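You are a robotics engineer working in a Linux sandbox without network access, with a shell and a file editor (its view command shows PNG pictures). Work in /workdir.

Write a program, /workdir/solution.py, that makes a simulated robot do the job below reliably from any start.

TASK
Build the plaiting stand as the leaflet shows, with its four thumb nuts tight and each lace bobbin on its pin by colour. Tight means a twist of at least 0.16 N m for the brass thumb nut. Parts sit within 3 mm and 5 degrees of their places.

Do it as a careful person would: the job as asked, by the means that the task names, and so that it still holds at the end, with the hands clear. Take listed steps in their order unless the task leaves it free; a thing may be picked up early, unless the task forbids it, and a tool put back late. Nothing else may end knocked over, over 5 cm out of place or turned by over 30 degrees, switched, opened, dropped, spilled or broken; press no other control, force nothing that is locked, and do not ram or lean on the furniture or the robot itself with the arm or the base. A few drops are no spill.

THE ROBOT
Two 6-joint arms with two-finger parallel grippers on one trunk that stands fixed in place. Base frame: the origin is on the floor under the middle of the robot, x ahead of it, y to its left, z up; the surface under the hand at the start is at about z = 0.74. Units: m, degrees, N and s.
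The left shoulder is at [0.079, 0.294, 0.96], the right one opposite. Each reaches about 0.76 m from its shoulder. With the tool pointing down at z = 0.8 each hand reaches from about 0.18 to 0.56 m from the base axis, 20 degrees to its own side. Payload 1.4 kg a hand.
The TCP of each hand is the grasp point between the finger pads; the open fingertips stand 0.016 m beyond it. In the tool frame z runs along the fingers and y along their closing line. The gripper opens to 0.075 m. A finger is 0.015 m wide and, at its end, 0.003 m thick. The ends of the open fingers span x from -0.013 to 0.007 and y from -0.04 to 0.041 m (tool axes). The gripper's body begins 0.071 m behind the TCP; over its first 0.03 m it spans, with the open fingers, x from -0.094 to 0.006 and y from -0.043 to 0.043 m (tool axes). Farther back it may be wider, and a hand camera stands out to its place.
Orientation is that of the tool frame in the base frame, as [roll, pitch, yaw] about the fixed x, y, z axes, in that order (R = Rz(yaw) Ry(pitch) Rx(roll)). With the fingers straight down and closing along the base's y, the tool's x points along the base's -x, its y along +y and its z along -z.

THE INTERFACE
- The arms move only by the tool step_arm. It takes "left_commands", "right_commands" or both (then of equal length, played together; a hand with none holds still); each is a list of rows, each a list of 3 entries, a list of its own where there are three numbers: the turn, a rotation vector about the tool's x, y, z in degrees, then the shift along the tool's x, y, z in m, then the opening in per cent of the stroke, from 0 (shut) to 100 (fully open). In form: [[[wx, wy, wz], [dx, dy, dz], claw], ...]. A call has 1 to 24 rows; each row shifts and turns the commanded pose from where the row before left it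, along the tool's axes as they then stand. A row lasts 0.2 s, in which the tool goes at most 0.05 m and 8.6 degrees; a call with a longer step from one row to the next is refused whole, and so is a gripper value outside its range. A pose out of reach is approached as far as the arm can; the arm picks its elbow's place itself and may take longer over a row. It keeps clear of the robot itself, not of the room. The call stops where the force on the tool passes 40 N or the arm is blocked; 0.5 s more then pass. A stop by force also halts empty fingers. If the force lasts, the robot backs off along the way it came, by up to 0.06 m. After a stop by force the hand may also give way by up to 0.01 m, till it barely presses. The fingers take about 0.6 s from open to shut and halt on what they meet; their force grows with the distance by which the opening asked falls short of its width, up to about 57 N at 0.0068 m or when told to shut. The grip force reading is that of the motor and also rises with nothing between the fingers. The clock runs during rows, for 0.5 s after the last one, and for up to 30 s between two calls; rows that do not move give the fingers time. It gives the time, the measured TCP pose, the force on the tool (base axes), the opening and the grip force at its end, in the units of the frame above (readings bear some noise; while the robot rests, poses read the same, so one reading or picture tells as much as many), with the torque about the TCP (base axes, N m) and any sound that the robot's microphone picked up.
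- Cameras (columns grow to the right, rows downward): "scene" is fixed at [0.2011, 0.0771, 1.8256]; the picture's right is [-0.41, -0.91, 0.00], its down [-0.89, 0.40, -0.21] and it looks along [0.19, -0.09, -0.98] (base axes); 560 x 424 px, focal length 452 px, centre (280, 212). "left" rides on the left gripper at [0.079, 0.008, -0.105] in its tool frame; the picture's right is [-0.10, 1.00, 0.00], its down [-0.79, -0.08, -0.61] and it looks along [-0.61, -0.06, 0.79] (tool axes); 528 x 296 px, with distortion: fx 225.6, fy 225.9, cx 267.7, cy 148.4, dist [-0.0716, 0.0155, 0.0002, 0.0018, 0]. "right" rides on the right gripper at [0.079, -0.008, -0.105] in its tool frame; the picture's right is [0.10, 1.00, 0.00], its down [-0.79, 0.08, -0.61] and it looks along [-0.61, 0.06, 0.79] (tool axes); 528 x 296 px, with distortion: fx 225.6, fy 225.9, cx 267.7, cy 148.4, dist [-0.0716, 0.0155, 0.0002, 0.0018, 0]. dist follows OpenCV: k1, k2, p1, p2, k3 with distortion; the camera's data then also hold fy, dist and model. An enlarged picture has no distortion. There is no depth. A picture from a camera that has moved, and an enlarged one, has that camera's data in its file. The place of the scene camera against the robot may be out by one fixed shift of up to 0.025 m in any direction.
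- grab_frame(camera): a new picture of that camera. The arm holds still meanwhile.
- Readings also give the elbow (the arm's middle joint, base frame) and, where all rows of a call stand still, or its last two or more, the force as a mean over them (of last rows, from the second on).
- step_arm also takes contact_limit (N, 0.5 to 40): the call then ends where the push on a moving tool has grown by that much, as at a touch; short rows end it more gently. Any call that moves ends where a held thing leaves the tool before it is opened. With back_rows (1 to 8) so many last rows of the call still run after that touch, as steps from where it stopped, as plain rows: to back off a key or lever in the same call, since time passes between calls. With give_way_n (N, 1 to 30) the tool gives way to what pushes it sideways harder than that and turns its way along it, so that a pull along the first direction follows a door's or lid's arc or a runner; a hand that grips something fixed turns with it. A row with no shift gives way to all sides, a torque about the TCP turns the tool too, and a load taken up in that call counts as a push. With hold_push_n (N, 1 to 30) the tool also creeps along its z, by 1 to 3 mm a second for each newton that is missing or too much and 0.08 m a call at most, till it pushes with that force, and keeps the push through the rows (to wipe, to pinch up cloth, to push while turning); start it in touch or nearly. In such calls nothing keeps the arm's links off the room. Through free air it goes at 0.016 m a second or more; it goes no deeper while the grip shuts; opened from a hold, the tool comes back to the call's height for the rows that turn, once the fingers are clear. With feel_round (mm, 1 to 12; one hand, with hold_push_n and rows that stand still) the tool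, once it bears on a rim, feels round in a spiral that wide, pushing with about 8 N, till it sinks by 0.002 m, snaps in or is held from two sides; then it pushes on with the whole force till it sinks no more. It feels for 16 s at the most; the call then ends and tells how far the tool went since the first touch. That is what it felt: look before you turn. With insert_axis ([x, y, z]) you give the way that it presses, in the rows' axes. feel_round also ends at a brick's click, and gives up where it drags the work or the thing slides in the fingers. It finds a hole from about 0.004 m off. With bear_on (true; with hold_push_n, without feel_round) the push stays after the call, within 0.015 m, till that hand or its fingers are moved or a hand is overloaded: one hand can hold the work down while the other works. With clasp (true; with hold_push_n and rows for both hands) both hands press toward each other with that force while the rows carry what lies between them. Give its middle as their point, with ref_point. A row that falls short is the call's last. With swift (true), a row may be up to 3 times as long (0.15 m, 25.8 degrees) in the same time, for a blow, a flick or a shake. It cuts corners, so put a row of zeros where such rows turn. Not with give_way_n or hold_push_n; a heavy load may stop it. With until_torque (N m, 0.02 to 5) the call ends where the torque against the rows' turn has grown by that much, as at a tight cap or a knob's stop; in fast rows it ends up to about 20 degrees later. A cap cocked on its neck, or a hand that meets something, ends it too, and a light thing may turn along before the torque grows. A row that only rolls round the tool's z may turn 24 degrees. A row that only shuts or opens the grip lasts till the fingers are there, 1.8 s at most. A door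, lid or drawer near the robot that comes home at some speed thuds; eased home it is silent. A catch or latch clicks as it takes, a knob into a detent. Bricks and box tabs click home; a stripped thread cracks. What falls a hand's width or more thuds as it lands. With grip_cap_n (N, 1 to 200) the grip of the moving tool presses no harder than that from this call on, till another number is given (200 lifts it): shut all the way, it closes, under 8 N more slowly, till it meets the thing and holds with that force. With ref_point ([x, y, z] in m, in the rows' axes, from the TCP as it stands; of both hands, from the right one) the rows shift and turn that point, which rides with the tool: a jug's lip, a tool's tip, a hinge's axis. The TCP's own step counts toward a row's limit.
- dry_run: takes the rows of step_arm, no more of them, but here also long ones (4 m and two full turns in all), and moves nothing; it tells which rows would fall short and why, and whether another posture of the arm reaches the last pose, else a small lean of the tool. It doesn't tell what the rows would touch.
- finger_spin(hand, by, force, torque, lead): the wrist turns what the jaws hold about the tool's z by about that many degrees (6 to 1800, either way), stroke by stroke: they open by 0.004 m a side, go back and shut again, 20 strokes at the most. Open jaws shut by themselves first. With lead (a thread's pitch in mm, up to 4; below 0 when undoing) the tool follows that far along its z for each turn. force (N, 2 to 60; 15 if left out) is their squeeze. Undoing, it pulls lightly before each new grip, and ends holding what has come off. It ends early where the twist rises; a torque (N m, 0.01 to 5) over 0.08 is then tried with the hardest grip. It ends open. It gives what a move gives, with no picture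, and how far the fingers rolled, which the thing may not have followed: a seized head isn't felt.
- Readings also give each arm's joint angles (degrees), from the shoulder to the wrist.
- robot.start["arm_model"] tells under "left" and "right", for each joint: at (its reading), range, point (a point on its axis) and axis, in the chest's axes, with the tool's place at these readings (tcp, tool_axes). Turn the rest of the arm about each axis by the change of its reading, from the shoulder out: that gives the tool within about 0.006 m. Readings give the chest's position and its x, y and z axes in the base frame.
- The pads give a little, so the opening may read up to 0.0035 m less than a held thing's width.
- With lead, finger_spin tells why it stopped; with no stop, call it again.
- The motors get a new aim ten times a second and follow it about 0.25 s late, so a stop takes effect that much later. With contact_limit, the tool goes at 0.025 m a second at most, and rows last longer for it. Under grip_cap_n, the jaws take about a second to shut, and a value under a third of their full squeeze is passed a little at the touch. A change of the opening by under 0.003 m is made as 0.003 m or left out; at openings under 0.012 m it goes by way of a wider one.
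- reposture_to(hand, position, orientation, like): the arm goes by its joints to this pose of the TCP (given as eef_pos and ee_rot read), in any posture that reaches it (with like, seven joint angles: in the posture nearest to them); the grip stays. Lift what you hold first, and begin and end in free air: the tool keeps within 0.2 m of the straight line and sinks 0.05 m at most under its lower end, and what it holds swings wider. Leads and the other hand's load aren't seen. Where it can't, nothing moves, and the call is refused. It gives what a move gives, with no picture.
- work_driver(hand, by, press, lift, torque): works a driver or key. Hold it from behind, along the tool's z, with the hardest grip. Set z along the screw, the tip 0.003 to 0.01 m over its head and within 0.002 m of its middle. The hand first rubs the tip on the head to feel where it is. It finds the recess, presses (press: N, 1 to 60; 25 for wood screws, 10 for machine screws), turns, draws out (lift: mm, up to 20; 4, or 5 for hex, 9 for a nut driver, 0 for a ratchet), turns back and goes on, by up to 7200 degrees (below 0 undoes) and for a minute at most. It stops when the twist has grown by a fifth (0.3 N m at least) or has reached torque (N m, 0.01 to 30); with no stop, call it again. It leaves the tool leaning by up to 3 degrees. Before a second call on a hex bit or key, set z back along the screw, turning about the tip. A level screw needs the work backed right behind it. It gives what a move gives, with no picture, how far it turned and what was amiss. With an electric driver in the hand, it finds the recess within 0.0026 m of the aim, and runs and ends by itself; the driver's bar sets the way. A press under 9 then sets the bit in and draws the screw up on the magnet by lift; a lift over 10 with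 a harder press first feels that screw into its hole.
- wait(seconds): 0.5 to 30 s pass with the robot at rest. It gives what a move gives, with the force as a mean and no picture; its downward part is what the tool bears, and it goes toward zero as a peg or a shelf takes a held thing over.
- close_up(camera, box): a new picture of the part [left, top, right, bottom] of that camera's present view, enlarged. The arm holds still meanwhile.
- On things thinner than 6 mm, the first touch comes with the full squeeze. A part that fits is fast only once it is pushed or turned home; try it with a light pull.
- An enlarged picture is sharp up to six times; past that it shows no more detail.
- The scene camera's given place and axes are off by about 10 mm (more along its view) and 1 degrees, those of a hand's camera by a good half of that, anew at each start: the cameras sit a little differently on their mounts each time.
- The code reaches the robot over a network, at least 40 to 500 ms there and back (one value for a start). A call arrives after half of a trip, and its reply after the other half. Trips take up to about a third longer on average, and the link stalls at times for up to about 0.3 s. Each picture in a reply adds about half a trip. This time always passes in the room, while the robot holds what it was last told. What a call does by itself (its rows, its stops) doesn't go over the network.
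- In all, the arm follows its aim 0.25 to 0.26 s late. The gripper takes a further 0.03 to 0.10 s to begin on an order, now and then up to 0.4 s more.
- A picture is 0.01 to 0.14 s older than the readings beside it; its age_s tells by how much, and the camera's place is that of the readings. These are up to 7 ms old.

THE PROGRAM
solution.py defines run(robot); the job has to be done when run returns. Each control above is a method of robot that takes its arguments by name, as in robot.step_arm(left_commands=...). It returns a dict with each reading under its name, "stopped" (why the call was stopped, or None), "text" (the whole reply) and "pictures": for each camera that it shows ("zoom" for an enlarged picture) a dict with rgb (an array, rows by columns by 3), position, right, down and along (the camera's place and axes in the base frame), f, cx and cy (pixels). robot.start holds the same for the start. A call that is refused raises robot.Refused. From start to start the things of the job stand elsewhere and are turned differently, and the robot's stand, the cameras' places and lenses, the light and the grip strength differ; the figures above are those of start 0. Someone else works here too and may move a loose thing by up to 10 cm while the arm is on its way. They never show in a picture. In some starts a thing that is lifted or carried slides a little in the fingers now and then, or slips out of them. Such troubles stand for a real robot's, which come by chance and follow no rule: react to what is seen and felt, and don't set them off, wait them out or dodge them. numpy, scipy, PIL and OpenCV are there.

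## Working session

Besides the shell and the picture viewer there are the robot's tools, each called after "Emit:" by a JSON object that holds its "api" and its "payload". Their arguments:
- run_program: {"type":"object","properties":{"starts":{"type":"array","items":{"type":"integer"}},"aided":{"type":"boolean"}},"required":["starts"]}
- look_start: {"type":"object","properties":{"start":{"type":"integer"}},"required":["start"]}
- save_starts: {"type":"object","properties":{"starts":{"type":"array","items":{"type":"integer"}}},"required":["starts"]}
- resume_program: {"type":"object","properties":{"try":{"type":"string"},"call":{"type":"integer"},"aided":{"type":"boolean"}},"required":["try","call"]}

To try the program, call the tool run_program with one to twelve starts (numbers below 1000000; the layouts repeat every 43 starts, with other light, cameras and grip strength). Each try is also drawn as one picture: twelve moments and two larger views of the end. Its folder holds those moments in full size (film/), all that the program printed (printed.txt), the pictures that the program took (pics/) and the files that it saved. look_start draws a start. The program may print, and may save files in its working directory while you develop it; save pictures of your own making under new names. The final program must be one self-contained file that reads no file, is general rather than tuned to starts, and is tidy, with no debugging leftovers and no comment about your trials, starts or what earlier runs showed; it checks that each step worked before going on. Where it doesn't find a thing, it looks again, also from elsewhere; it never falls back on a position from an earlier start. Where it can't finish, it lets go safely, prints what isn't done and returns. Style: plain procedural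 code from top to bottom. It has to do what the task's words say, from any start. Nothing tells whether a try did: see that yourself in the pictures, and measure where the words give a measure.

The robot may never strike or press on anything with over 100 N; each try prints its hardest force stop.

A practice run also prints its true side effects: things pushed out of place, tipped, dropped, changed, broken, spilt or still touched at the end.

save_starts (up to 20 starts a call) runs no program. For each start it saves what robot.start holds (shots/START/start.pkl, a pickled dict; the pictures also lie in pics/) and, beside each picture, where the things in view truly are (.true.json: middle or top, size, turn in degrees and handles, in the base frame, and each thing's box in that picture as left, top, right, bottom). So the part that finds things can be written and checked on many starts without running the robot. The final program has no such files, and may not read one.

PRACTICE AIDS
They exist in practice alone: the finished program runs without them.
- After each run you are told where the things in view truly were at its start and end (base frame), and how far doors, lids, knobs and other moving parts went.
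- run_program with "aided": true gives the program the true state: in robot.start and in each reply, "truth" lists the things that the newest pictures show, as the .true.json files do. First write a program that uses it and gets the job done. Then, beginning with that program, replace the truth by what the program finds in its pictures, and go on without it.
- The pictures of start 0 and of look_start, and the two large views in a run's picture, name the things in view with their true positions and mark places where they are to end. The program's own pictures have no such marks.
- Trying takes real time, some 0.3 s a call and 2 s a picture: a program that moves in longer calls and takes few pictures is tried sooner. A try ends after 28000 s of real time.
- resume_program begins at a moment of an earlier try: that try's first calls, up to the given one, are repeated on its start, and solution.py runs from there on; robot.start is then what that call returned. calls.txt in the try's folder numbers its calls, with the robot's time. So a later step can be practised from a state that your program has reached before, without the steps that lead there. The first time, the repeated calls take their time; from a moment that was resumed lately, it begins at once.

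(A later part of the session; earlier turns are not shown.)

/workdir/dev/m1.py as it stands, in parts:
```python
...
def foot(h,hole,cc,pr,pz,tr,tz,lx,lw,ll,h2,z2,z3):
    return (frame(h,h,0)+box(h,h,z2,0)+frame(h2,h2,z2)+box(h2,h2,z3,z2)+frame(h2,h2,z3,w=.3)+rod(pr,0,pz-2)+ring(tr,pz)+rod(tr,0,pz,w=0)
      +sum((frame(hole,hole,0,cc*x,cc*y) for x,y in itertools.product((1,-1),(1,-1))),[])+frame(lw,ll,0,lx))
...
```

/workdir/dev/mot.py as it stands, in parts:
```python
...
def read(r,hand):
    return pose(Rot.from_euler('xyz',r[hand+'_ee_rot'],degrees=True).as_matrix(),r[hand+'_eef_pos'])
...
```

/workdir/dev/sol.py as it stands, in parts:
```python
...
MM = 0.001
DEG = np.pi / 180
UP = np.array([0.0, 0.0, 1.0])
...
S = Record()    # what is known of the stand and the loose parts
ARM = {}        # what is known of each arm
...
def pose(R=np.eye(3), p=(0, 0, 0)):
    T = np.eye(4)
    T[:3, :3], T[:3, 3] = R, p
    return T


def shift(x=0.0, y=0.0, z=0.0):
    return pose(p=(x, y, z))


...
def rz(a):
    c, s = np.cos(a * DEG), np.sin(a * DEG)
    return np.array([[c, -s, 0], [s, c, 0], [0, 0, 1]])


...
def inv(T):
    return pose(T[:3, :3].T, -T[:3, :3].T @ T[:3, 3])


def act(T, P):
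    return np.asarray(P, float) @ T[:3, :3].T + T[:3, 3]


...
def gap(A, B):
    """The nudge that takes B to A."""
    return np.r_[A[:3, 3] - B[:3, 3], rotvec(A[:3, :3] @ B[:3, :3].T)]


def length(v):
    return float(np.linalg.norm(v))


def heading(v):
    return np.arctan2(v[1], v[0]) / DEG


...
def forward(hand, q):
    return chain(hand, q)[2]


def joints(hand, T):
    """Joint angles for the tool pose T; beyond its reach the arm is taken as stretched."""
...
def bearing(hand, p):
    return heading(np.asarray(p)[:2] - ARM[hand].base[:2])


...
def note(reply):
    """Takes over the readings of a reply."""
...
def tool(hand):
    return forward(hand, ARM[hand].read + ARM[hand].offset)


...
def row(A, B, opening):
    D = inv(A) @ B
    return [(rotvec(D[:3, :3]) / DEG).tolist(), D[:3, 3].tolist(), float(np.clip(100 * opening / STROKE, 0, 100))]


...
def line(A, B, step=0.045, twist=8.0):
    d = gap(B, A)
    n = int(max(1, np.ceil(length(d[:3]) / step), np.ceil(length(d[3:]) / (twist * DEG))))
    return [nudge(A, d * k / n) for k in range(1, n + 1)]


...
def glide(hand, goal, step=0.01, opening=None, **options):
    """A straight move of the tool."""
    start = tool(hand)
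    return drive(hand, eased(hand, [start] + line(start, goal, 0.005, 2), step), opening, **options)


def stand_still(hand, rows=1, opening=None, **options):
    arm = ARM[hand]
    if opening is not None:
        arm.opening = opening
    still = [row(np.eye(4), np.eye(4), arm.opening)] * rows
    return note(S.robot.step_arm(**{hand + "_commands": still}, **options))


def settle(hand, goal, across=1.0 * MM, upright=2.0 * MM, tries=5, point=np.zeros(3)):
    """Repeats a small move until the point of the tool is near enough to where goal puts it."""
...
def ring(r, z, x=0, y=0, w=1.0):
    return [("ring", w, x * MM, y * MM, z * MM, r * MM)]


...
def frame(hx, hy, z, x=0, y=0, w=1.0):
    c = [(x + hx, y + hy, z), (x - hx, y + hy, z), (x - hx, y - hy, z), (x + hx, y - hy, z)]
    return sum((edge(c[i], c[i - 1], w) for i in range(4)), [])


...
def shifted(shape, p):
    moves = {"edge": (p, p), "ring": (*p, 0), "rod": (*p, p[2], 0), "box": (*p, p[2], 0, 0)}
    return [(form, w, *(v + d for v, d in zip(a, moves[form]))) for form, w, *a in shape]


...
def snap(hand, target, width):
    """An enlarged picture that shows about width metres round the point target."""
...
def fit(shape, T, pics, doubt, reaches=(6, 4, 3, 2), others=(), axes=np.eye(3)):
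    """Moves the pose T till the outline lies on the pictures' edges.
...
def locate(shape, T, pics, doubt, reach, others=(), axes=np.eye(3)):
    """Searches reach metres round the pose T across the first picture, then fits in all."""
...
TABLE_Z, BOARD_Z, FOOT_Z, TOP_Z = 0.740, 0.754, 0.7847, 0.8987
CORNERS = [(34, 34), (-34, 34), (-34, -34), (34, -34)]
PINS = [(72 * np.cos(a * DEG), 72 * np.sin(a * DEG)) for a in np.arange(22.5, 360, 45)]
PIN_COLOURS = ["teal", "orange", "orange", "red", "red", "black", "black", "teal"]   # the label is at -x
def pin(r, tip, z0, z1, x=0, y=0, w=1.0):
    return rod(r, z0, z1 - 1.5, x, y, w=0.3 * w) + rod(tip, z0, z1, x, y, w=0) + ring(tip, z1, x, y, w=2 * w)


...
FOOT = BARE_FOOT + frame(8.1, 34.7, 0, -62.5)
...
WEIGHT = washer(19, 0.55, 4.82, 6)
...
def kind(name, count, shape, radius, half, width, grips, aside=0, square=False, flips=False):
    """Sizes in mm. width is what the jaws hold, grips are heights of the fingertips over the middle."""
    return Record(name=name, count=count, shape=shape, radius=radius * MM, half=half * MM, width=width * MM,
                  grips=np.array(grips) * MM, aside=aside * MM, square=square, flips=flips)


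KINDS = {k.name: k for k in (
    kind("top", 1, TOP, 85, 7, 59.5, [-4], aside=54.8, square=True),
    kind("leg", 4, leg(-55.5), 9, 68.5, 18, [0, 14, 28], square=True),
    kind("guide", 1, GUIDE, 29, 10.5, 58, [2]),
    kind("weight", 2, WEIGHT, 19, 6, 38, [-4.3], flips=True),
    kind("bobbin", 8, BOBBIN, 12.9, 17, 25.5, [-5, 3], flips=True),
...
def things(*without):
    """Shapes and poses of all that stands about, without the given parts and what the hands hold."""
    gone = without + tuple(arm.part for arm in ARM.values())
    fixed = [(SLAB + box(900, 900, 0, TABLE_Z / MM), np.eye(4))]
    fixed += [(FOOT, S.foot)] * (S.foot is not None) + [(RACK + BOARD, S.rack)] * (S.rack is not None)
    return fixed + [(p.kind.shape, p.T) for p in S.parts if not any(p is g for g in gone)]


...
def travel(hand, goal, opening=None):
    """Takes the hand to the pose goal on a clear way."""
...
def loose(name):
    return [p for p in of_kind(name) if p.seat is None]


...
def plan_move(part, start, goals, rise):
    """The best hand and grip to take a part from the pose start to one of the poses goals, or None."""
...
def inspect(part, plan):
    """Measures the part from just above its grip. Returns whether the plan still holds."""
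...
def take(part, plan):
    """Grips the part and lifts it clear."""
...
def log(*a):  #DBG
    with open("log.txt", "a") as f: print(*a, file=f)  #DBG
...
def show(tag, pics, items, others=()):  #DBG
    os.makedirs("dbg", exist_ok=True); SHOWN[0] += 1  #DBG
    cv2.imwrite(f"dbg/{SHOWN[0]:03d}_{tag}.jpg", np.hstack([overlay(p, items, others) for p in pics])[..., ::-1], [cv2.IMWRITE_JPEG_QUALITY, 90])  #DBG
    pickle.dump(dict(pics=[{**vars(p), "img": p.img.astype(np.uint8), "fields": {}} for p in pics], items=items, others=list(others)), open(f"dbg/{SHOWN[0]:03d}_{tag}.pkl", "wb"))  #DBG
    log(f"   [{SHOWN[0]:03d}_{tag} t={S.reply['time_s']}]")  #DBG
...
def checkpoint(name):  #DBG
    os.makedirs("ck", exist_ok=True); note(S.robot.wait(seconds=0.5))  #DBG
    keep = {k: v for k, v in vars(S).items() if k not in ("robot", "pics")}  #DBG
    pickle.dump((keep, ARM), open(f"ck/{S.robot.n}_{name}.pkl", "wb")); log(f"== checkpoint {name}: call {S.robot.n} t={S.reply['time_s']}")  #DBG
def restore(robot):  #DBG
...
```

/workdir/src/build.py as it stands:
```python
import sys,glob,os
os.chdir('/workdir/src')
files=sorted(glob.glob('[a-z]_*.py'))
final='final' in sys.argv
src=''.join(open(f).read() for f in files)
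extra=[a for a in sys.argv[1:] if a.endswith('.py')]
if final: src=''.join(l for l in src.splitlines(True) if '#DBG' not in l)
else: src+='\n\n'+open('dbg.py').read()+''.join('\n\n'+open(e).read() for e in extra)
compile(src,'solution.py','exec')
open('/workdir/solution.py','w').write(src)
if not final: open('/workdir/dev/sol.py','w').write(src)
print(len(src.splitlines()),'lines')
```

```bash
cd /workdir/runs; for s in 17 7; do grep -v "^   \[\|view_foot\|^fingers\|seen" 011_start$s/log.txt | cut -c1-170 | grep -v "^leg" ; done
```

```text
   still moving left [-0.6  0.5 -0.3]
search_foot 0.8915028301287506
   still moving left [-0.6  0.7 -0.3]
   still moving left [ 0.5 -0.4 -0. ]
   still moving left [ 0.4 -0.  -0.7]
   still moving left [-0.2  0.6 -0.6]
   still moving left [-0.3  1.2 -1. ]
   still moving left [-0.2  1.4 -0.3]
   still moving right [ 0.8  0.5 -0.2]
left rms [0.55 1.03 0.78 0.19 0.04 0.15]
right rms [0.98 0.91 0.59 0.08 0.13 0.13]
label [np.float32(247.16895), np.float32(67.42969), np.float32(60.215332), np.float32(66.41016)]
foot [0.4362 0.0656 0.7847] -0.5384965238933748
left [ 0.61 -0.27  0.67  0.8   0.1  -5.06] [ 6.87 -1.5  -1.63  0.19 -0.46  0.13] [array([-0.4,  0. ,  0.1]), array([-0.2,  0. ,  0. ]), array([-0.2,  0. ,  0. ])]
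right [-0.43 -0.01  0.87  1.32 -1.8  -2.87] [-0.36 -5.73  2.17 -0.2  -0.48 -0.17] [array([-0.1,  0.1,  0.2]), array([-0.1,  0.1,  0. ]), array([-0. ,  0.1, -0. ])]
rack 0.8248494092594407
   still moving left [-0.4  0.9 -0.2]
top [462. 297. 774.] 0 [210. 176. 129.]
guide [289. 124. 764.] 0 [245. 254. 254.]
weight [310. -99. 760.] 0 [199. 166.  84.]
weight [248. -50. 760.] 0 [242. 246. 203.]
bobbin [ 383. -336.  757.] 0 [45. 44. 46.]
bobbin [ 364. -129.  771.] 0 [134.  62.  66.]
bobbin [ 433. -186.  771.] 0 [147.  60.  60.]
bobbin [ 437. -290.  771.] 0 [ 35.  98. 104.]
bobbin [365. -72. 771.] 0 [ 67. 149. 163.]
bobbin [443. -57. 771.] 0 [51. 51. 54.]
bobbin [ 464. -141.  771.] 0 [161.  93.  52.]
bobbin [ 340. -175.  771.] 0 [174. 100.  56.]
nut [247. 220. 760.] 0 [255. 256. 167.]
nut [326. 358. 760.] 0 [202. 175.  90.]
nut [326. 306. 760.] 0 [194. 163.  80.]
nut [326. 202. 760.] 0 [227. 196. 101.]
== checkpoint survey: call 69 t=125.5
search_foot 0.9001685971886367
   still moving left [-0.6 -0.3 -0. ]
   still moving left [-0.6  0.2 -0.1]
   still moving left [ 0.5 -0.5  0. ]
   still moving left [ 0.2 -1.3  0.1]
   still moving left [ 0.3 -1.1 -0. ]
   still moving right [-0.7 -0.   0. ]
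left rms [0.88 1.16 0.66 0.11 0.07 0.12]
right rms [0.85 0.86 0.64 0.07 0.05 0.1 ]
label [np.float32(64.5542), np.float32(60.436523), np.float32(69.3042), np.float32(248.09766)]
foot [0.5329 0.0187 0.7847] 0.16685333366876245
left [ 0.41 -0.01  0.68  2.97  2.96  2.43] [ 1.6  -0.46 -6.29 -0.14  0.25  0.18] [array([-0.1, -0.1,  0.1]), array([-0.1, -0.1,  0.1]), array([-0.1, -0.1,  0.1])]
right [ 0.27 -0.61  1.44  1.2  -0.27  1.68] [ 1.04  0.44 -4.44  0.11  0.06 -0.09] [array([-0.1,  0. ,  0.1]), array([-0. ,  0.1,  0.1]), array([-0.,  0.,  0.])]
rack 0.8155943402674029
top [556. 253. 774.] 1 [230. 187. 131.]
guide [385.  77. 764.] 0 [201. 197. 189.]
weight [ 402. -101.  760.] 0 [256. 250. 154.]
weight [411.  -9. 760.] 0 [175. 133.  57.]
bobbin [ 445. -326.  771.] 0 [41. 39. 39.]
bobbin [ 566. -222.  771.] 0 [128.  44.  42.]
bobbin [ 552. -277.  771.] 0 [ 47. 135. 143.]
bobbin [ 445. -192.  771.] 0 [142.  54.  52.]
bobbin [ 533. -118.  771.] 0 [53. 52. 55.]
bobbin [ 463. -118.  771.] 0 [ 65. 146. 155.]
bobbin [ 533. -175.  771.] 0 [183. 105.  58.]
bobbin [ 464. -232.  771.] 0 [235. 144.  94.]
nut [395. 354. 760.] 0 [204. 163.  76.]
nut [419. 259. 760.] 0 [226. 189.  91.]
nut [382. 153. 760.] 0 [186. 143.  62.]
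nut [328. 112. 760.] 0 [236. 185.  80.]
== checkpoint survey: call 66 t=123.3
```

```bash
cd /workdir/src && cat > h_place.py <<'E'


# ---------------------------------------------------------------- setting a part on the stand

def seat(name, x, y, z, lead, mate, colour=None):
    """A part's place in the foot's frame. It meets the shape mate at the height lead over that place."""
    return Record(kind=KINDS[name], p=np.array([x, y, z]) * MM, lead=lead * MM, mate=mate, colour=colour)


def stud(x, y):
    return pin(2.95, 2.05, 114, 124, x, y)


SEATS = ([seat("weight", 0, 0, z + 6, 30.2 - z, pin(4, 2.84, 12, 30.2)) for z in (0, 12)]
         + [seat("leg", x, y, 55.5, 13, frame(6.32, 6.32, 0, x, y)) for x, y in CORNERS]
         + [seat("top", 0, 0, 107, 24, sum((stud(x, y) for x, y in CORNERS), []))]
         + [seat("nut", x, y, 120, 10, stud(x, y)) for x, y in CORNERS]
         + [seat("guide", 0, 0, 111.5, 13, ring(26.15, 114))]
         + [seat("bobbin", x, y, 131, 18, pin(3, 2, 114, 132, x, y), c) for (x, y), c in zip(PINS, PIN_COLOURS)])


def seated():
    return [p for p in S.parts if p.seat]


def place_of(seat):
    return S.foot @ shift(*seat.p)


def in_hand(hand):
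    return tool(hand) @ ARM[hand].hold


def view_stand(hand, at):
    """Measures anew where the stand is, in a picture round the point at."""
    arm = ARM[hand]
    pic = snap(hand, at, 0.28)
    shape = sum((shifted(p.kind.shape, p.seat.p) for p in seated()), FOOT)
    cover = [(p.kind.shape, in_hand(hand) if p is arm.part else p.T) for p in S.parts if not p.seat]
    upright = pose(rz(heading(S.foot[:3, 0])), [*S.foot[:2, 3], FOOT_Z])
    T, share = locate(shape, upright, [pic], [4, 4, 2, 0.3, 0.3, 2], 0.008, cover)
    log("   stand", round(share, 2), (gap(T, S.foot) / np.repeat([MM, DEG], 3)).round(2))  #DBG
    show("stand", [pic], [(shape, T)], cover)  #DBG
    if share > 0.45:
        S.foot = T
        for p in seated():
            p.T = place_of(p.seat)
    return pic


def view_hold(hand, pic):
    """Measures anew how the part sits between the fingers."""
    arm, T = ARM[hand], tool(hand)
    seen, share = locate(arm.part.kind.shape, T @ arm.hold, [pic], [2, 0.5, 2, 0.7, 4, 0.7], 0.007, things(), T[:3, :3])
    log("   hold", round(share, 2), (gap(inv(T) @ seen, arm.hold) / np.repeat([MM, DEG], 3)).round(2))  #DBG
    if share > 0.5:
        arm.hold = inv(T) @ seen
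    return share > 0.5


def sight(hand, seat):
    """Measures the seat and the held part in the same pictures, and returns the seat's pose."""
    arm, k = ARM[hand], seat.kind
    meet = act(S.foot, seat.p + (seat.lead - k.half) * UP)
    view_stand(hand, (meet + act(S.foot, (0, 0, seat.p[2] - k.half))) / 2)
    pic = snap(hand, (meet + in_hand(hand)[:3, 3]) / 2, 0.08 + 2.2 * max(k.radius, k.half))
    view_hold(hand, pic)
    T, share = fit(seat.mate, S.foot, [pic], [0.7, 0.7, 0.5, 0.01, 0.01, 0.01], (5, 4, 3, 2), [(k.shape, in_hand(hand))])
    log("   mate", round(share, 2), (gap(T, S.foot)[:3] / MM).round(2))  #DBG
    show("sight", [pic], [(seat.mate, T), (k.shape, in_hand(hand))])  #DBG
    return (T if share > 0.6 else S.foot) @ shift(*seat.p)
E
cat > exp/c1.py <<'E'
def state(hand,goal,tag):
    r=S.reply; log(tag,'t',r['time_s'],'off',(gap(in_hand(hand),goal)/np.repeat([MM,DEG],3)).round(1),'F',r[hand+'_force'],'gap',r[hand+'_finger_gap'],r['stopped'])
def run(robot):
    restore(robot)
    st=SEATS[0]
    t0=time.time()
    plans=[(plan_move(p,p.T,[place_of(st)],st.lead+0.02),p) for p in loose('weight')]
    log('plan time',time.time()-t0)
    plan,part=min(plans,key=lambda x:x[0].cost); hand=plan.hand; arm=ARM[hand]
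    inspect(part,plan); take(part,plan)
    X=inv(place_of(st))@plan.goal
    travel(hand,shift(z=st.lead+0.018)@plan.goal@inv(arm.hold))
    Q=sight(hand,st)@X
    checkpoint('hover')
    at=lambda z,dx=0: shift(dx,0,st.lead+z)@Q
    glide(hand,at(0.002,0.004)@inv(arm.hold),0.004); state(hand,at(0),'above')
    settle(hand,at(0.002,0.004)@inv(arm.hold),0.7*MM,1*MM); state(hand,at(0),'settled')
    R=tool(hand)[:3,:3]
    for i in range(8):
        note(S.robot.step_arm(**{hand+'_commands':[[[0,0,0],(R.T@[0,0,-0.0015]).tolist(),0]]})); state(hand,at(0),f'down {1.5*(i+1)}')
    note(S.robot.wait(seconds=2)); state(hand,at(0),'wait')
    for i in range(4):
        note(S.robot.step_arm(**{hand+'_commands':[[[0,0,0],(R.T@[0,0,0.003]).tolist(),0]]})); state(hand,at(0),f'up {3*(i+1)}')
    arm.aim=arm.read.copy()
    settle(hand,at(0.002,0.0035)@inv(arm.hold),0.7*MM,1*MM); state(hand,at(0),'settled')
    r=stand_still(hand,5,hold_push_n=8,feel_round=4,insert_axis=(tool(hand)[:3,:3].T@-UP).tolist()); state(hand,at(0),'felt'); log(r['text'][:700])
    arm.aim=arm.read.copy()
    sight(hand,st)
E
python3 build.py exp/c1.py
```

```text
1372 lines
```

Emit:
{"api": "resume_program", "payload": {"try": "011_start17", "call": 69}}

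```text
start 17: the program crashed; ended at 126 s after 0 calls; force stops 0; side effects: none; picture: runs/012_start17/film.png
truly, at the start (base frame, m): plaiting stand foot middle [0.445, 0.065, 0.784], turned -90.0 degrees; brass counterweight middle [0.259, -0.048, 0.76], turned 125.0 degrees; brass counterweight middle [0.322, -0.097, 0.76], turned -17.0 degrees; stand leg middle [0.53, -0.08, 0.823], turned -90.0 degrees; stand leg middle [0.53, -0.132, 0.823], turned -90.0 degrees; stand leg middle [0.53, -0.184, 0.823], turned -90.0 degrees; stand leg middle [0.53, -0.236, 0.823], turned -90.0 degrees; round stand top middle [0.47, 0.295, 0.784], turned -90.0 degrees; white lace guide middle [0.3, 0.12, 0.764], turned -90.0 degrees; red lace bobbin middle [0.375, -0.127, 0.771], turned -90.0 degrees; red lace bobbin middle [0.445, -0.184, 0.771], turned -90.0 degrees; black lace bobbin middle [0.454, -0.054, 0.771], turned 41.0 degrees; black lace bobbin middle [0.395, -0.335, 0.757], turned 179.0 degrees; teal lace bobbin middle [0.449, -0.288, 0.771], turned 92.0 degrees; teal lace bobbin middle [0.375, -0.07, 0.771], turned -90.0 degrees; orange lace bobbin middle [0.351, -0.173, 0.771], turned 96.0 degrees
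truly, at the end (base frame, m): plaiting stand foot middle [0.445, 0.065, 0.784], turned -90.0 degrees; brass counterweight middle [0.259, -0.048, 0.76], turned 125.0 degrees; brass counterweight middle [0.322, -0.097, 0.76], turned -17.0 degrees; stand leg middle [0.53, -0.08, 0.823], turned -90.0 degrees; stand leg middle [0.53, -0.132, 0.823], turned -90.0 degrees; stand leg middle [0.53, -0.184, 0.823], turned -90.0 degrees; stand leg middle [0.53, -0.236, 0.823], turned -90.0 degrees; round stand top middle [0.47, 0.295, 0.784], turned -90.0 degrees; white lace guide middle [0.3, 0.12, 0.764], turned -90.0 degrees; red lace bobbin middle [0.375, -0.127, 0.771], turned -90.0 degrees; red lace bobbin middle [0.445, -0.184, 0.771], turned -90.0 degrees; black lace bobbin middle [0.454, -0.054, 0.771], turned 41.0 degrees; black lace bobbin middle [0.395, -0.335, 0.757], turned 179.0 degrees; teal lace bobbin middle [0.449, -0.288, 0.771], turned 92.0 degrees; teal lace bobbin middle [0.375, -0.07, 0.771], turned -90.0 degrees; orange lace bobbin middle [0.351, -0.173, 0.771], turned 96.0 degrees
Traceback (most recent call last):
  File "solution.py", line 1351, in run
    plans=[(plan_move(p,p.T,[place_of(st)],st.lead+0.02),p) for p in loose('weight')]
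            ~~~~~~~~~^^^^^^^^^^^^^^^^^^^^^^^^^^^^^^^^^^^
  File "solution.py", line 1152, in plan_move
    ends = [start] + [start @ pose(ry(180))] * (k.flips and lean(start) > 50)
                     ~~~~~~~~~~~~~~~~~~~~~~~~^~~~~~~~~~~~~~~~~~~~~~~~~~~~~~~~
TypeError: can't multiply sequence by non-int of type 'numpy.bool'
```

```bash
cd /workdir/src && sed -i 's/ends = \[start\] + \[start @ pose(ry(180))\] \* (k.flips and lean(start) > 50)/ends = [start, start @ pose(ry(180))] if k.flips and lean(start) > 50 else [start]/' g_grip.py && python3 build.py exp/c1.py && cd ../dev && cat > t7.py <<'E'
from shapefit import *
import glob,sol
sol.log=print
def load(f):
    keep,arms=pickle.load(open(f,'rb')); ARM.update(arms); vars(S).update(keep)
    for p in S.parts: p.kind=KINDS[p.kind.name]
if __name__=='__main__':
  load(glob.glob(f'/workdir/runs/011_start{sys.argv[1]}/ck/*')[0])
  todo=list(SEATS)
  for name in ('weight','leg','top','nut','guide','bobbin'):
    seats=[s for s in SEATS if s.kind.name==name]
    if name!='weight': seats.sort(key=lambda s:-min(length(place_of(s)[:2,3]-a.base[:2]) for a in ARM.values()))
    for st in seats:
        t0=time.time(); part=loose(name)[0]
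        plan=plan_move(part,part.T,[place_of(st)],st.lead+0.02)
        if plan is None: print('NO PLAN',name,part.T[:3,3],place_of(st)[:3,3])
        part.seat=st; part.T=place_of(st)
    print(round(time.time()-t0,1),'s')
E
python3 t7.py 17 | paste - - | cut -c1-150; python3 t7.py 7 | paste - - | cut -c1-150
```

```text
1372 lines
plan weight left tilt 10 cost 0.3 yaws -60 -31	plan weight left tilt 10 cost 1.1 yaws -75 -31
0.0 s	plan leg right tilt 20 cost 10.2 yaws -1 -1
plan leg right tilt 35 cost 18.2 yaws -1 -1	plan leg right tilt 10 cost 4.4 yaws -1 -1
plan leg right tilt 20 cost 8.4 yaws -1 89	0.6 s
plan top left tilt 10 cost 2.4 yaws 0 -1	0.2 s
plan nut right tilt 25 cost 6.3 yaws 75 44	plan nut left tilt 15 cost 2.3 yaws 15 -31
plan nut left tilt 10 cost 0.7 yaws 0 -46	plan nut left tilt 10 cost 1.5 yaws 0 -31
0.1 s	NO PLAN guide [0.2892 0.1244 0.7643] [0.4362 0.0656 0.8962]
3.7 s	plan bobbin right tilt 35 cost 10.5 yaws 0 44
plan bobbin right tilt 20 cost 4.2 yaws 30 29	plan bobbin left tilt 35 cost 10.3 yaws -45 -31
plan bobbin right tilt 15 cost 2.2 yaws 0 44	plan bobbin left tilt 15 cost 2.8 yaws -45 -16
plan bobbin right tilt 40 cost 19.6 yaws 90 44	plan bobbin left tilt 30 cost 7.7 yaws -45 -31
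plan bobbin left tilt 20 cost 3.7 yaws -60 -31	0.3 s
plan weight left tilt 20 cost 4.4 yaws -45 -30	plan weight left tilt 20 cost 5.2 yaws -30 -30
0.2 s	plan leg right tilt 35 cost 15.3 yaws 0 0
plan leg right tilt 45 cost 19.9 yaws 0 0	plan leg right tilt 25 cost 11.7 yaws 0 0
plan leg right tilt 30 cost 12.4 yaws 0 0	0.8 s
plan top left tilt 25 cost 8.2 yaws 0 0	0.2 s
plan nut left tilt 40 cost 11.5 yaws 15 -30	plan nut left tilt 35 cost 10.0 yaws 0 -30
plan nut right tilt 25 cost 6.0 yaws 60 30	plan nut left tilt 20 cost 3.9 yaws -30 -30
0.1 s	NO PLAN guide [0.3853 0.0767 0.7644] [0.5329 0.0187 0.8962]
2.1 s	plan bobbin right tilt 45 cost 12.8 yaws 0 30
plan bobbin right tilt 50 cost 17.0 yaws 15 45	plan bobbin right tilt 35 cost 9.3 yaws 0 30
plan bobbin left tilt 40 cost 12.3 yaws -45 -30	plan bobbin right tilt 50 cost 15.3 yaws 30 30
plan bobbin left tilt 30 cost 7.8 yaws -45 -30	plan bobbin right tilt 40 cost 10.7 yaws 15 45
plan bobbin right tilt 30 cost 8.1 yaws 15 45	0.7 s
```

Emit:
{"api": "resume_program", "payload": {"try": "011_start17", "call": 69}}

```text
start 17: the program ran to its end; ended at 184 s after 37 calls; force stops 0; side effects: plait weight1 is still touched; picture: runs/013_start17/film.png
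truly, at the start (base frame, m): plaiting stand foot middle [0.445, 0.065, 0.784], turned -90.0 degrees; brass counterweight middle [0.259, -0.048, 0.76], turned 125.0 degrees; brass counterweight middle [0.322, -0.097, 0.76], turned -17.0 degrees; stand leg middle [0.53, -0.08, 0.823], turned -90.0 degrees; stand leg middle [0.53, -0.132, 0.823], turned -90.0 degrees; stand leg middle [0.53, -0.184, 0.823], turned -90.0 degrees; stand leg middle [0.53, -0.236, 0.823], turned -90.0 degrees; round stand top middle [0.47, 0.295, 0.784], turned -90.0 degrees; white lace guide middle [0.3, 0.12, 0.764], turned -90.0 degrees; red lace bobbin middle [0.375, -0.127, 0.771], turned -90.0 degrees; red lace bobbin middle [0.445, -0.184, 0.771], turned -90.0 degrees; black lace bobbin middle [0.454, -0.054, 0.771], turned 41.0 degrees; black lace bobbin middle [0.395, -0.335, 0.757], turned 179.0 degrees; teal lace bobbin middle [0.449, -0.288, 0.771], turned 92.0 degrees; teal lace bobbin middle [0.375, -0.07, 0.771], turned -90.0 degrees; orange lace bobbin middle [0.351, -0.173, 0.771], turned 96.0 degrees
truly, at the end (base frame, m): plaiting stand foot middle [0.445, 0.065, 0.784], turned -90.0 degrees; brass counterweight middle [0.259, -0.048, 0.76], turned 125.0 degrees; brass counterweight middle [0.452, 0.065, 0.821], turned 13.0 degrees; stand leg middle [0.53, -0.08, 0.823], turned -90.0 degrees; stand leg middle [0.53, -0.132, 0.823], turned -90.0 degrees; stand leg middle [0.53, -0.184, 0.823], turned -90.0 degrees; stand leg middle [0.53, -0.236, 0.823], turned -90.0 degrees; round stand top middle [0.47, 0.295, 0.784], turned -90.0 degrees; white lace guide middle [0.3, 0.12, 0.764], turned -90.0 degrees; red lace bobbin middle [0.375, -0.127, 0.771], turned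 -90.0 degrees; red lace bobbin middle [0.445, -0.184, 0.771], turned -90.0 degrees; black lace bobbin middle [0.454, -0.054, 0.771], turned 41.0 degrees; black lace bobbin middle [0.395, -0.335, 0.757], turned 179.0 degrees; teal lace bobbin middle [0.449, -0.288, 0.771], turned 92.0 degrees; teal lace bobbin middle [0.375, -0.07, 0.771], turned -90.0 degrees; orange lace bobbin middle [0.351, -0.173, 0.771], turned 96.0 degrees
```

```bash
cd /workdir/runs; cat 013_start17/log.txt | cut -c1-720
```

```text
restored /workdir/runs/011_start17/ck/69_survey.pkl
plan weight left tilt 10 cost 0.3 yaws -60 -31
plan weight left tilt 10 cost 1.1 yaws -75 -31
plan time 0.11905956268310547
   still moving left [-0.3  1.1 -0.3]
inspect weight 0.83 [ 0.   3.2  2.1 -0.2 -0.   0. ]
   [001_inspect_weight t=130.6]
   at grip [ 0.7 -0.2 -0.4  0.   0.2  0.1]
   closed 0.0363 54.9 [-0.2 -0.1 -0.   0.  -0.  -0. ]
   still moving left [-0.2  0.9 -0.2]
   stand 0.86 [-0.25  0.69  1.9   0.01 -0.04  0.1 ]
   [002_stand t=142.7]
   hold 0.89 [-0.55  0.08 -1.25  0.12  0.14 -0.02]
   mate 0.0 [0. 0. 0.]
   [003_sight t=142.7]
== checkpoint hover: call 82 t=144.8
above t 146.8 off [ 3.4 -1.   3.4 -0.2  0.  -0. ] F [-0.4, -0.7, -1.2] gap 0.0363 None
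settled t 147.7 off [ 4.1  0.1  2.8 -0.1 -0.  -0.1] F [-1.3, 0.6, -1.2] gap 0.0363 None
down 1.5 t 148.5 off [ 5.3 -0.9  2.  -0.3 -0.2 -0.1] F [0.3, -0.9, -0.8] gap 0.0363 None
down 3.0 t 149.4 off [ 6.3 -1.8  1.6 -0.4 -0.4 -0.1] F [-1.1, -0.2, -0.9] gap 0.0363 None
down 4.5 t 150.2 off [ 7.1 -2.3  1.4 -0.5 -0.5 -0.2] F [-0.2, 0.1, -0.1] gap 0.0363 None
down 6.0 t 151.1 off [ 7.5 -3.   0.7 -0.6 -0.7 -0.2] F [1.0, 0.4, 0.1] gap 0.0363 None
down 7.5 t 151.9 off [ 7.6 -2.4 -0.6 -0.6 -0.7 -0.2] F [0.0, -0.6, 0.7] gap 0.0363 None
down 9.0 t 152.8 off [ 7.6 -2.4 -0.7 -0.6 -0.7 -0.2] F [-0.9, -0.3, 1.2] gap 0.0363 None
down 10.5 t 153.7 off [ 7.5 -2.6 -0.7 -0.6 -0.7 -0.2] F [0.8, 0.2, 2.6] gap 0.0363 None
down 12.0 t 154.5 off [ 7.5 -2.7 -0.7 -0.6 -0.7 -0.2] F [1.7, -1.1, 4.9] gap 0.0363 None
wait t 157.2 off [ 7.5 -2.7 -0.7 -0.6 -0.7 -0.2] F [1.5, -1.0, 4.2] gap 0.0363 None
up 3 t 158.0 off [ 7.7 -2.3 -0.5 -0.6 -0.7 -0.2] F [0.7, -0.3, 1.9] gap 0.0363 None
up 6 t 158.9 off [ 7.6 -2.4 -0.5 -0.6 -0.7 -0.2] F [0.5, -1.0, 0.8] gap 0.0363 None
up 9 t 159.7 off [ 7.6 -2.4 -0.3 -0.6 -0.7 -0.2] F [-0.7, -0.2, 0.4] gap 0.0363 None
up 12 t 160.6 off [ 7.1 -1.4 -0.  -0.5 -0.5 -0.2] F [0.4, -0.3, -1.6] gap 0.0363 None
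settled t 164.9 off [2.3 1.2 0.5 0.2 0.5 0.1] F [0.0, 1.0, -1.4] gap 0.0363 None
felt t 183.0 off [ 5.8 -2.5 -1.6 -0.5 -2.3 -0.1] F [-1.2, 1.6, 7.1] gap 0.0363 None
time_s: 183.0
left_eef_pos: [0.4459, 0.0615, 0.8332]
left_ee_rot: [-179.5, 13.5, 155.1]
left_force: [-1.2, 1.6, 7.1]
left_mean force: [-1.11, 0.63, 7.32]
left_moment: [0.01, 0.08, -0.04]
left_finger_gap: 0.0363
left_grip_force: 55.2
left_joint angles: [31.5, 42.9, 0.0, 78.5, 45.1, 91.0, 6.4]
left_elbow: [0.2301, 0.1959, 1.1529]
right_eef_pos: [0.2437, -0.3908, 1.0019]
right_ee_rot: [-177.8, 6.3, 177.5]
right_force: [0.9, 0.8, 0.0]
right_mean force: [0.35, -0.09, 0.08]
right_moment: [0.01, 0.02, 0.01]
right_finger_gap: 0.075
right_grip_force: 0.0
right_joint angles: [-22.2, -11.6, 0.0, 109.2, 75.7, 89.9, -19.6]
right_elbow: [0.0289, -0.2868, 1.2189]
left joints allow a turn about the tool's z
   still moving left [-0.4  0.4 -0.5]
   stand 0.87 [-1.76 -1.79 -2.14  0.02  0.08 -0.18]
   [004_stand t=183.0]
   hold 0.9 [-0.06  0.01  0.05  0.11  1.02 -0.02]
   mate 0.0 [0. 0. 0.]
   [005_sight t=183.0]
```

```bash
cd /workdir/src && cat > exp/c2.py <<'E'
def run(robot):
    restore(robot)
    hand='left'; arm=ARM[hand]
    glide(hand,shift(z=0.03)@tool(hand),0.01)
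    q0=arm.aim.copy(); cur=[q0.copy()]; rec=[]
    def go(qs,tag):
        rows=[]
        for q in qs: rows.append(row(forward(hand,cur[0]),forward(hand,q),0)); cur[0]=np.array(q)
        r=note(S.robot.step_arm(**{hand+'_commands':rows})); rec.append((tag,r['time_s'],cur[0]-q0,arm.read-q0,r[hand+'_force'],tool(hand)[:3,3]))
    tri=list(np.arange(0,1.51,.1))+list(np.arange(1.4,-1.51,-.1))+list(np.arange(-1.4,1.01,.1))
    sg=np.array([1,1,-1,1,1,1])
    for a in tri: go([q0+a*sg],'tri')
    for i in range(3): go([cur[0]],'rest')
    for a in (-1.5,-1,-.5,1.5,2,2.5):
        go(np.linspace(cur[0],q0+a*sg,6)[1:],'ramp'); go([cur[0]]*3,'rest')
    for rep,(c,hold,n) in enumerate(((0,2,10),(0.3,2,10),(0,1,20),(0.3,1,20),(0.1,1,20),(0.1,3,8))):
        amp=np.array([.4,1.1,.8,.6,.5,.6])
        go([q0+c*sg+amp*(1-k/n)*(-1)**(k+rep) for k in range(n) for _ in range(hold)][:23]+[q0+c*sg],f'dither{hold}'); go([cur[0]],'rest')
    pickle.dump(rec,open('rec.pkl','wb'))
E
python3 build.py exp/c2.py
```

```text
1363 lines
```

Emit:
{"api": "resume_program", "payload": {"try": "013_start17", "call": 82}}

```text
start 17: the program ran to its end; ended at 263 s after 99 calls; force stops 0; side effects: plait weight1 is still touched; picture: runs/014_start17/film.png
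truly, at the start (base frame, m): plaiting stand foot middle [0.445, 0.065, 0.784], turned -90.0 degrees; brass counterweight middle [0.259, -0.048, 0.76], turned 125.0 degrees; brass counterweight middle [0.322, -0.097, 0.76], turned -17.0 degrees; stand leg middle [0.53, -0.08, 0.823], turned -90.0 degrees; stand leg middle [0.53, -0.132, 0.823], turned -90.0 degrees; stand leg middle [0.53, -0.184, 0.823], turned -90.0 degrees; stand leg middle [0.53, -0.236, 0.823], turned -90.0 degrees; round stand top middle [0.47, 0.295, 0.784], turned -90.0 degrees; white lace guide middle [0.3, 0.12, 0.764], turned -90.0 degrees; red lace bobbin middle [0.375, -0.127, 0.771], turned -90.0 degrees; red lace bobbin middle [0.445, -0.184, 0.771], turned -90.0 degrees; black lace bobbin middle [0.454, -0.054, 0.771], turned 41.0 degrees; black lace bobbin middle [0.395, -0.335, 0.757], turned 179.0 degrees; teal lace bobbin middle [0.449, -0.288, 0.771], turned 92.0 degrees; teal lace bobbin middle [0.375, -0.07, 0.771], turned -90.0 degrees; orange lace bobbin middle [0.351, -0.173, 0.771], turned 96.0 degrees
truly, at the end (base frame, m): plaiting stand foot middle [0.445, 0.065, 0.784], turned -90.0 degrees; brass counterweight middle [0.259, -0.048, 0.76], turned 125.0 degrees; brass counterweight middle [0.449, 0.067, 0.871], turned 13.0 degrees; stand leg middle [0.53, -0.08, 0.823], turned -90.0 degrees; stand leg middle [0.53, -0.132, 0.823], turned -90.0 degrees; stand leg middle [0.53, -0.184, 0.823], turned -90.0 degrees; stand leg middle [0.53, -0.236, 0.823], turned -90.0 degrees; round stand top middle [0.47, 0.295, 0.784], turned -90.0 degrees; white lace guide middle [0.3, 0.12, 0.764], turned -90.0 degrees; red lace bobbin middle [0.375, -0.127, 0.771], turned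 -90.0 degrees; red lace bobbin middle [0.445, -0.184, 0.771], turned -90.0 degrees; black lace bobbin middle [0.454, -0.054, 0.771], turned 41.0 degrees; black lace bobbin middle [0.395, -0.335, 0.757], turned 179.0 degrees; teal lace bobbin middle [0.449, -0.288, 0.771], turned 92.0 degrees; teal lace bobbin middle [0.375, -0.07, 0.771], turned -90.0 degrees; orange lace bobbin middle [0.351, -0.173, 0.771], turned 96.0 degrees
```

```bash
cd /workdir/dev; cat plot.py | head -30; cat > p1.py <<'E'
import pickle,numpy as np,cv2,sys
np.set_printoptions(precision=2,suppress=True,linewidth=200)
rec=pickle.load(open(sys.argv[1],'rb'))
im=np.full((800,1200,3),255,np.uint8)
for j in range(6):
    ox,oy=200+400*(j%3),200+400*(j//3)
    P=lambda a,b:(int(ox+a*110),int(oy-b*110))
    for g in np.arange(-1.5,1.6,.5): cv2.line(im,P(g,-1.6),P(g,1.6),(220,220,220)); cv2.line(im,P(-1.6,g),P(1.6,g),(220,220,220))
    cv2.line(im,P(-1.6,-1.6),P(1.6,1.6),(150,150,150))
    pts=[P(r[2][j],r[3][j]) for r in rec if r[0]=='tri']
    for a,b in zip(pts,pts[1:]): cv2.line(im,a,b,(200,0,0)); cv2.circle(im,a,2,(0,0,200),-1)
cv2.imwrite('/tmp/p.png',im)
for r in rec:
    if r[0]!='tri': print(r[0],r[1],round(r[2][0],2),'aim-read',r[2]-r[3],(r[5]*1000).round(1))
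E
python3 p1.py ../runs/014_start17/rec.pkl
```

```text
import numpy as np,cv2
def panel(series,w=400,h=300,title=''):
    im=np.full((h,w,3),255,np.uint8)
    A=np.vstack([np.column_stack(s) for s in series]);lo,hi=A.min(0),A.max(0)+1e-9
    for s,c in zip(series,[(255,0,0),(0,150,0),(0,0,255),(200,120,0),(150,0,150),(0,150,150)]*5):
        P=((np.column_stack(s)-lo)/(hi-lo)*[w-30,-(h-40)]+[15,h-15]).astype(np.int32)
        cv2.polylines(im,[P],False,c,1,cv2.LINE_AA)
        for p in P: cv2.circle(im,tuple(map(int,p)),2,c,-1)
    cv2.putText(im,f'{title} x {lo[0]:.2f}..{hi[0]:.2f} y {lo[1]:.2f}..{hi[1]:.2f}',(3,14),0,0.42,(0,0,0),1,cv2.LINE_AA)
    return im
rest 208.6 1.0 aim-read [ 0.55  0.76  0.06 -0.02  0.7   0.66] [434.1  65.7 884.4]
rest 209.5 1.0 aim-read [ 0.55  0.76  0.06 -0.02  0.7   0.66] [434.1  65.7 884.4]
rest 210.3 1.0 aim-read [ 0.54  0.74  0.08 -0.03  0.7   0.65] [434.1  65.6 884.4]
ramp 212.0 -1.5 aim-read [-0.08 -0.83  0.42 -0.48 -0.15 -0.19] [439.4  75.2 881.8]
rest 213.2 -1.5 aim-read [-0.07 -0.83  0.37 -0.43 -0.15 -0.18] [439.4  75.3 881.6]
ramp 214.9 -1.0 aim-read [ 0.13 -0.28 -0.14  0.03  0.23  0.23] [438.2  73.6 881.9]
rest 216.2 -1.0 aim-read [ 0.16 -0.28 -0.15  0.03  0.24  0.25] [438.3  73.8 881.9]
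ramp 217.8 -0.5 aim-read [ 0.57  0.11  0.09 -0.2   0.73  0.66] [438.2  73.  884.3]
rest 219.1 -0.5 aim-read [ 0.56  0.1   0.11 -0.2   0.73  0.65] [438.2  72.9 884.3]
ramp 220.8 1.5 aim-read [ 0.38  0.72 -0.42  0.49  0.4   0.29] [431.7  63.  880.6]
rest 222.0 1.5 aim-read [ 0.37  0.71 -0.37  0.46  0.4   0.28] [431.7  62.9 880.7]
ramp 223.7 2.0 aim-read [ 0.35  0.85 -0.4   0.41  0.51  0.56] [429.6  60.6 880. ]
rest 224.9 2.0 aim-read [ 0.34  0.83 -0.38  0.39  0.51  0.55] [429.6  60.5 880. ]
ramp 226.6 2.5 aim-read [ 0.42  0.52  0.3  -0.04  0.58  0.42] [428.7  58.2 879.2]
rest 227.8 2.5 aim-read [ 0.43  0.52  0.31 -0.05  0.59  0.44] [428.8  58.3 879.2]
dither2 232.7 0.0 aim-read [ 0.17 -0.26 -0.23  0.13  0.18 -0.03] [434.8  69.4 878.6]
rest 233.6 0.0 aim-read [ 0.17 -0.26 -0.25  0.15  0.18 -0.03] [434.8  69.4 878.5]
dither2 238.4 0.3 aim-read [0.19 0.18 0.23 0.1  0.1  0.21] [436.3  67.2 882.9]
rest 239.3 0.3 aim-read [0.19 0.18 0.23 0.1  0.1  0.21] [436.3  67.2 882.9]
dither1 244.2 0.0 aim-read [ 0.18 -0.13  0.26 -0.19  0.19  0.18] [435.9  69.  881.7]
rest 245.0 0.0 aim-read [ 0.18 -0.12  0.28 -0.21  0.19  0.18] [435.9  69.  881.8]
dither1 249.9 0.3 aim-read [ 0.24  0.02  0.   -0.01  0.15  0.15] [434.9  68.4 880.8]
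rest 250.7 0.3 aim-read [ 0.2   0.    0.07 -0.07  0.14  0.11] [434.8  68.1 881. ]
dither1 255.6 0.1 aim-read [ 0.19  0.16 -0.14  0.3   0.16  0.3 ] [436.2  68.5 881.8]
rest 256.5 0.1 aim-read [ 0.24  0.16 -0.11  0.28  0.15  0.25] [436.4  68.8 881.9]
dither3 261.9 0.1 aim-read [ 0.19 -0.15  0.88 -0.3   0.23  0.21] [437.7  67.3 884. ]
rest 262.8 0.1 aim-read [ 0.35 -0.11  0.78 -0.12  0.33  0.27] [438.5  68.  883.8]
```

View /tmp/p.png

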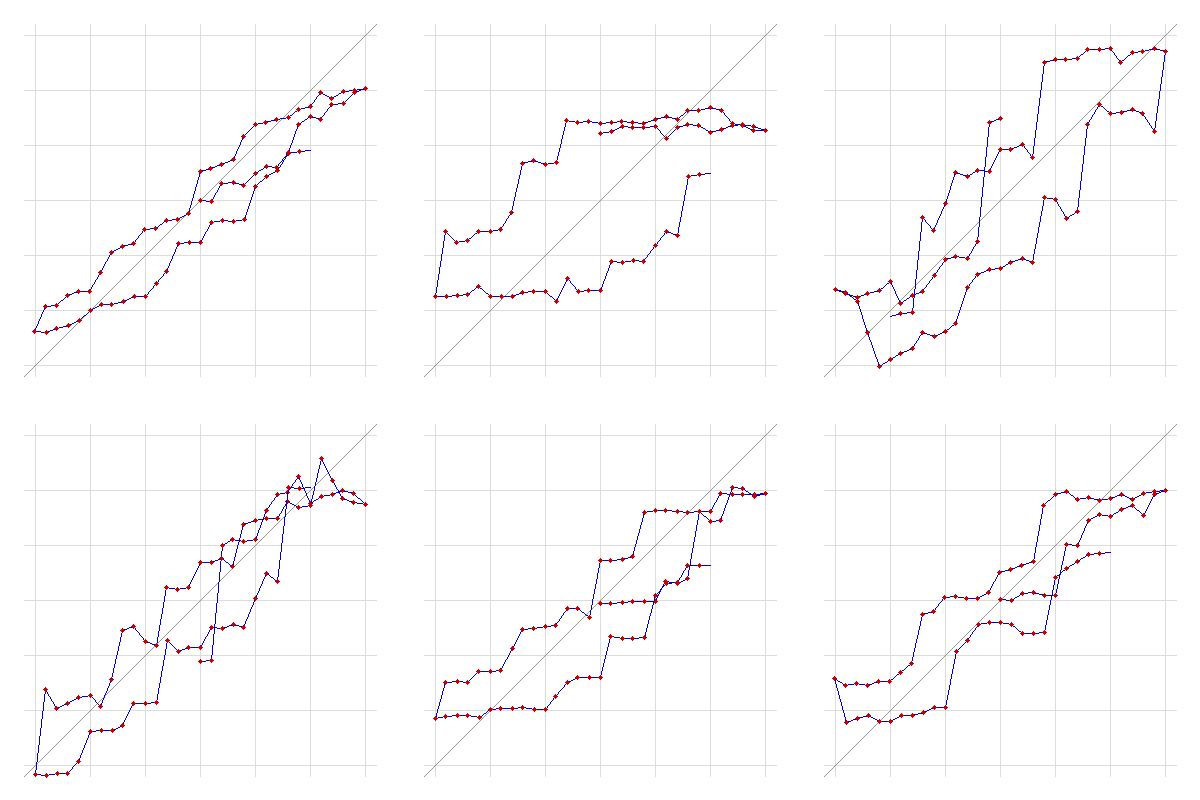

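```bash
cd /workdir/dev; python3 - <<'E'
import pickle,numpy as np
np.set_printoptions(precision=2,suppress=True,linewidth=200,floatmode='fixed',sign=' ')
rec=[r for r in pickle.load(open('../runs/014_start17/rec.pkl','rb')) if r[0]=='tri']
for a,b in list(zip(rec,rec[1:]))[:48]:
    print(f"{b[2][0]:5.1f}",' '.join(f"{x:4.0f}" for x in 100*(b[3]-a[3])),'|',' '.join(f"{x:4.1f}" for x in 1000*(b[5]-a[5])))
E
sed -n 1,3p ../runs/014_start17/calls.txt | cut -c1-300; sed -n 90,91p ../runs/014_start17/calls.txt | cut -c1-400
```

```text
  0.1   -1    2   -4    2   -0   -1 |  0.1 -0.0  0.0
  0.2   16    4 -108  104    1    6 |  0.0 -1.5  4.4
  0.3    1   -0  -15    6    1    1 |  0.4 -0.3  0.7
  0.4   -3   -0    3   -2   -0   -3 |  0.1  0.2 -0.1
  0.5   10    0   -3    3    0    0 | -0.4 -0.7  0.1
  0.6    7  -11  -14   26   18   46 | -0.4 -0.2  1.4
  0.7   -2   10  -15   15   -1   -1 |  0.0  0.1 -0.1
  0.8   14    2   -4    2    4   23 | -0.5 -1.0  0.0
  0.9   26   -0   -7   15   61    6 | -0.4 -0.1  0.3
  1.0    8   -7   21  -25   -9   -3 | -0.3 -0.8 -0.4
  1.1   -3    2   -9    6    1    7 |  0.2  0.1  0.2
  1.2   13    4   -3    2   30    3 | -0.1 -0.1 -0.2
  1.3    1    1   -4    3   -2   -9 |  0.0 -0.1  0.1
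  1.4   10   -2    4   -3   -6   19 | -0.6 -0.9 -0.0
  1.5    4   -4    4  -10    2    4 |  0.1 -0.4  0.1
  1.4   -2    1   -3    3   -0   -2 |  0.1  0.1  0.1
  1.3   -1    4   -8    3   -0   -1 |  0.2 -0.0  0.0
  1.2   -6    2  -28   16    0   -6 |  0.8  0.1  1.1
  1.1    5   11  -31   20    1    5 |  0.2 -0.6  0.5
  1.0  -13    3    7  -42  -17   -3 |  1.5 -0.3 -0.5
  0.9   -2   -3    5   -2   -0   -2 | -0.0  0.2 -0.0
  0.8   -7   -0    5    5   -1    3 | -0.1  0.7 -0.2
  0.7   -2   -8   14  -16    1   -2 |  0.2  0.1 -0.0
  0.6   -3    3   -3    0    1    7 |  0.2  0.1 -0.1
  0.5   -2   -3    5   -2   -0   -2 | -0.0  0.2 -0.0
  0.4  -10   -4    7   -3   -2  -10 |  0.3  0.8 -0.0
  0.3  -22    1   32  -38  -39  -51 |  0.5  0.8 -1.5
  0.2   -4    1   12    7   -3   -4 | -0.6  0.7 -0.6
  0.1   -4   -2    5   -3   -1   -4 |  0.1  0.3 -0.1
  0.0   -3   -0    1   -0   -1   -3 |  0.1  0.2 -0.0
 -0.1  -38    1    5  -22  -52  -18 |  1.4  1.0 -0.3
 -0.2   -6   -1    4   -2    9   -6 |  0.3  0.7 -0.1
 -0.3   -1    2   -4    2   -0   -1 |  0.1 -0.0  0.0
 -0.4   -7  -38   59  -53  -16    2 | -0.0  0.1  0.3
 -0.5   -1   -2   -1    3   -0   -1 |  0.0  0.1  0.2
 -0.6  -13    3  -17   14   -2  -13 |  0.7  0.8  0.5
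 -0.7   -2   -2    6   -4   -0   -2 | -0.0  0.2 -0.1
 -0.8   -6  -45   79  -45  -18  -45 | -1.0  0.9 -0.1
 -0.9  -18  -15   18  -24  -20   -8 |  0.8  0.6  0.4
 -1.0  -18   -2   -8   10   -1   -7 |  0.7  1.2  0.5
 -1.1    0    0    2   -2    0    0 | -0.0  0.0 -0.1
 -1.2   -3   -8    2   -5  -10   -4 |  0.2 -0.1  0.5
 -1.3   -9   -2   -4   -4    1    1 |  0.7  0.4  0.3
 -1.4   -1   10  -16   17   -1   -1 |  0.0  0.1  0.0
 -1.5  -23  -60   73  -77  -33    6 |  0.9  0.4  1.2
 -1.4   -1   -0    2   -0    1  -40 |  0.1  0.4 -0.1
 -1.3    4    2   -3    1    1    4 | -0.1 -0.3  0.0
 -1.2    3    0   -1    0    1    3 | -0.1 -0.2 -0.0
1 2.9 s step_arm
2 5.2 s step_arm
3 5.3 s close_up
90 152.7 s step_arm
91 153.6 s step_arm
```

```bash
cd /workdir/src && cat > exp/c3.py <<'E'
def run(robot):
    restore(robot)
    hand='left'; arm=ARM[hand]
    glide(hand,shift(z=0.01)@tool(hand),0.01)
    T0=forward(hand,arm.aim); cur=[arm.aim.copy()]; rng=np.random.default_rng(1); F0=S.foot.copy()
    def go(qs):
        rows=[]
        for q in qs: rows.append(row(forward(hand,cur[0]),forward(hand,q),0)); cur[0]=np.array(q)
        note(S.robot.step_arm(**{hand+'_commands':rows}))
    W=np.array([.5,1.2,1,1,1,1])
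    pats={'A':[-1.2,-1.2,.3,.3,.3,0],'B':[-1.2,-1.2,-.7,-.2,.3,.3,.3,0],'C':[-2,-2,-1,0,.3,.3,.3,0],
          'D':[.9*(1-k/14)*(-1)**k for k in range(14)]+[0],'F':[1.6*.85**k*(-1)**k for k in range(14)]+[0],'G':[-2,-2,0,0,0]}
    for name,pat in pats.items():
        res=[];seen=[];qs=[]
        for i in range(9):
            T=shift(*rng.uniform(-2,2,3)*MM)@T0; q=joints(hand,T)
            go([q+a*W for a in pat])
            if name in 'AD':
                pic=snap(hand,F0[:3,3],0.26); X=fit(FOOT,F0,[pic],[4,4,4,1,1,1],(6,4,3,2,2),[(WEIGHT,in_hand(hand))])[0]; seen.append(gap(X,F0)[:3]/MM)
            res.append(rz(-bearing(hand,T[:3,3]))@gap(forward(hand,arm.read),T)[:3]/MM); qs.append(arm.read-q)
        log(name,'mean',np.mean(res,0).round(1),'std',np.std(res,0).round(2),'q',np.mean(qs,0).round(2),np.std(qs,0).round(2),'seen',np.mean(seen or [0],0).round(2),np.std(seen or [0],0).round(2))
E
python3 build.py exp/c3.py
```

```text
1365 lines
```

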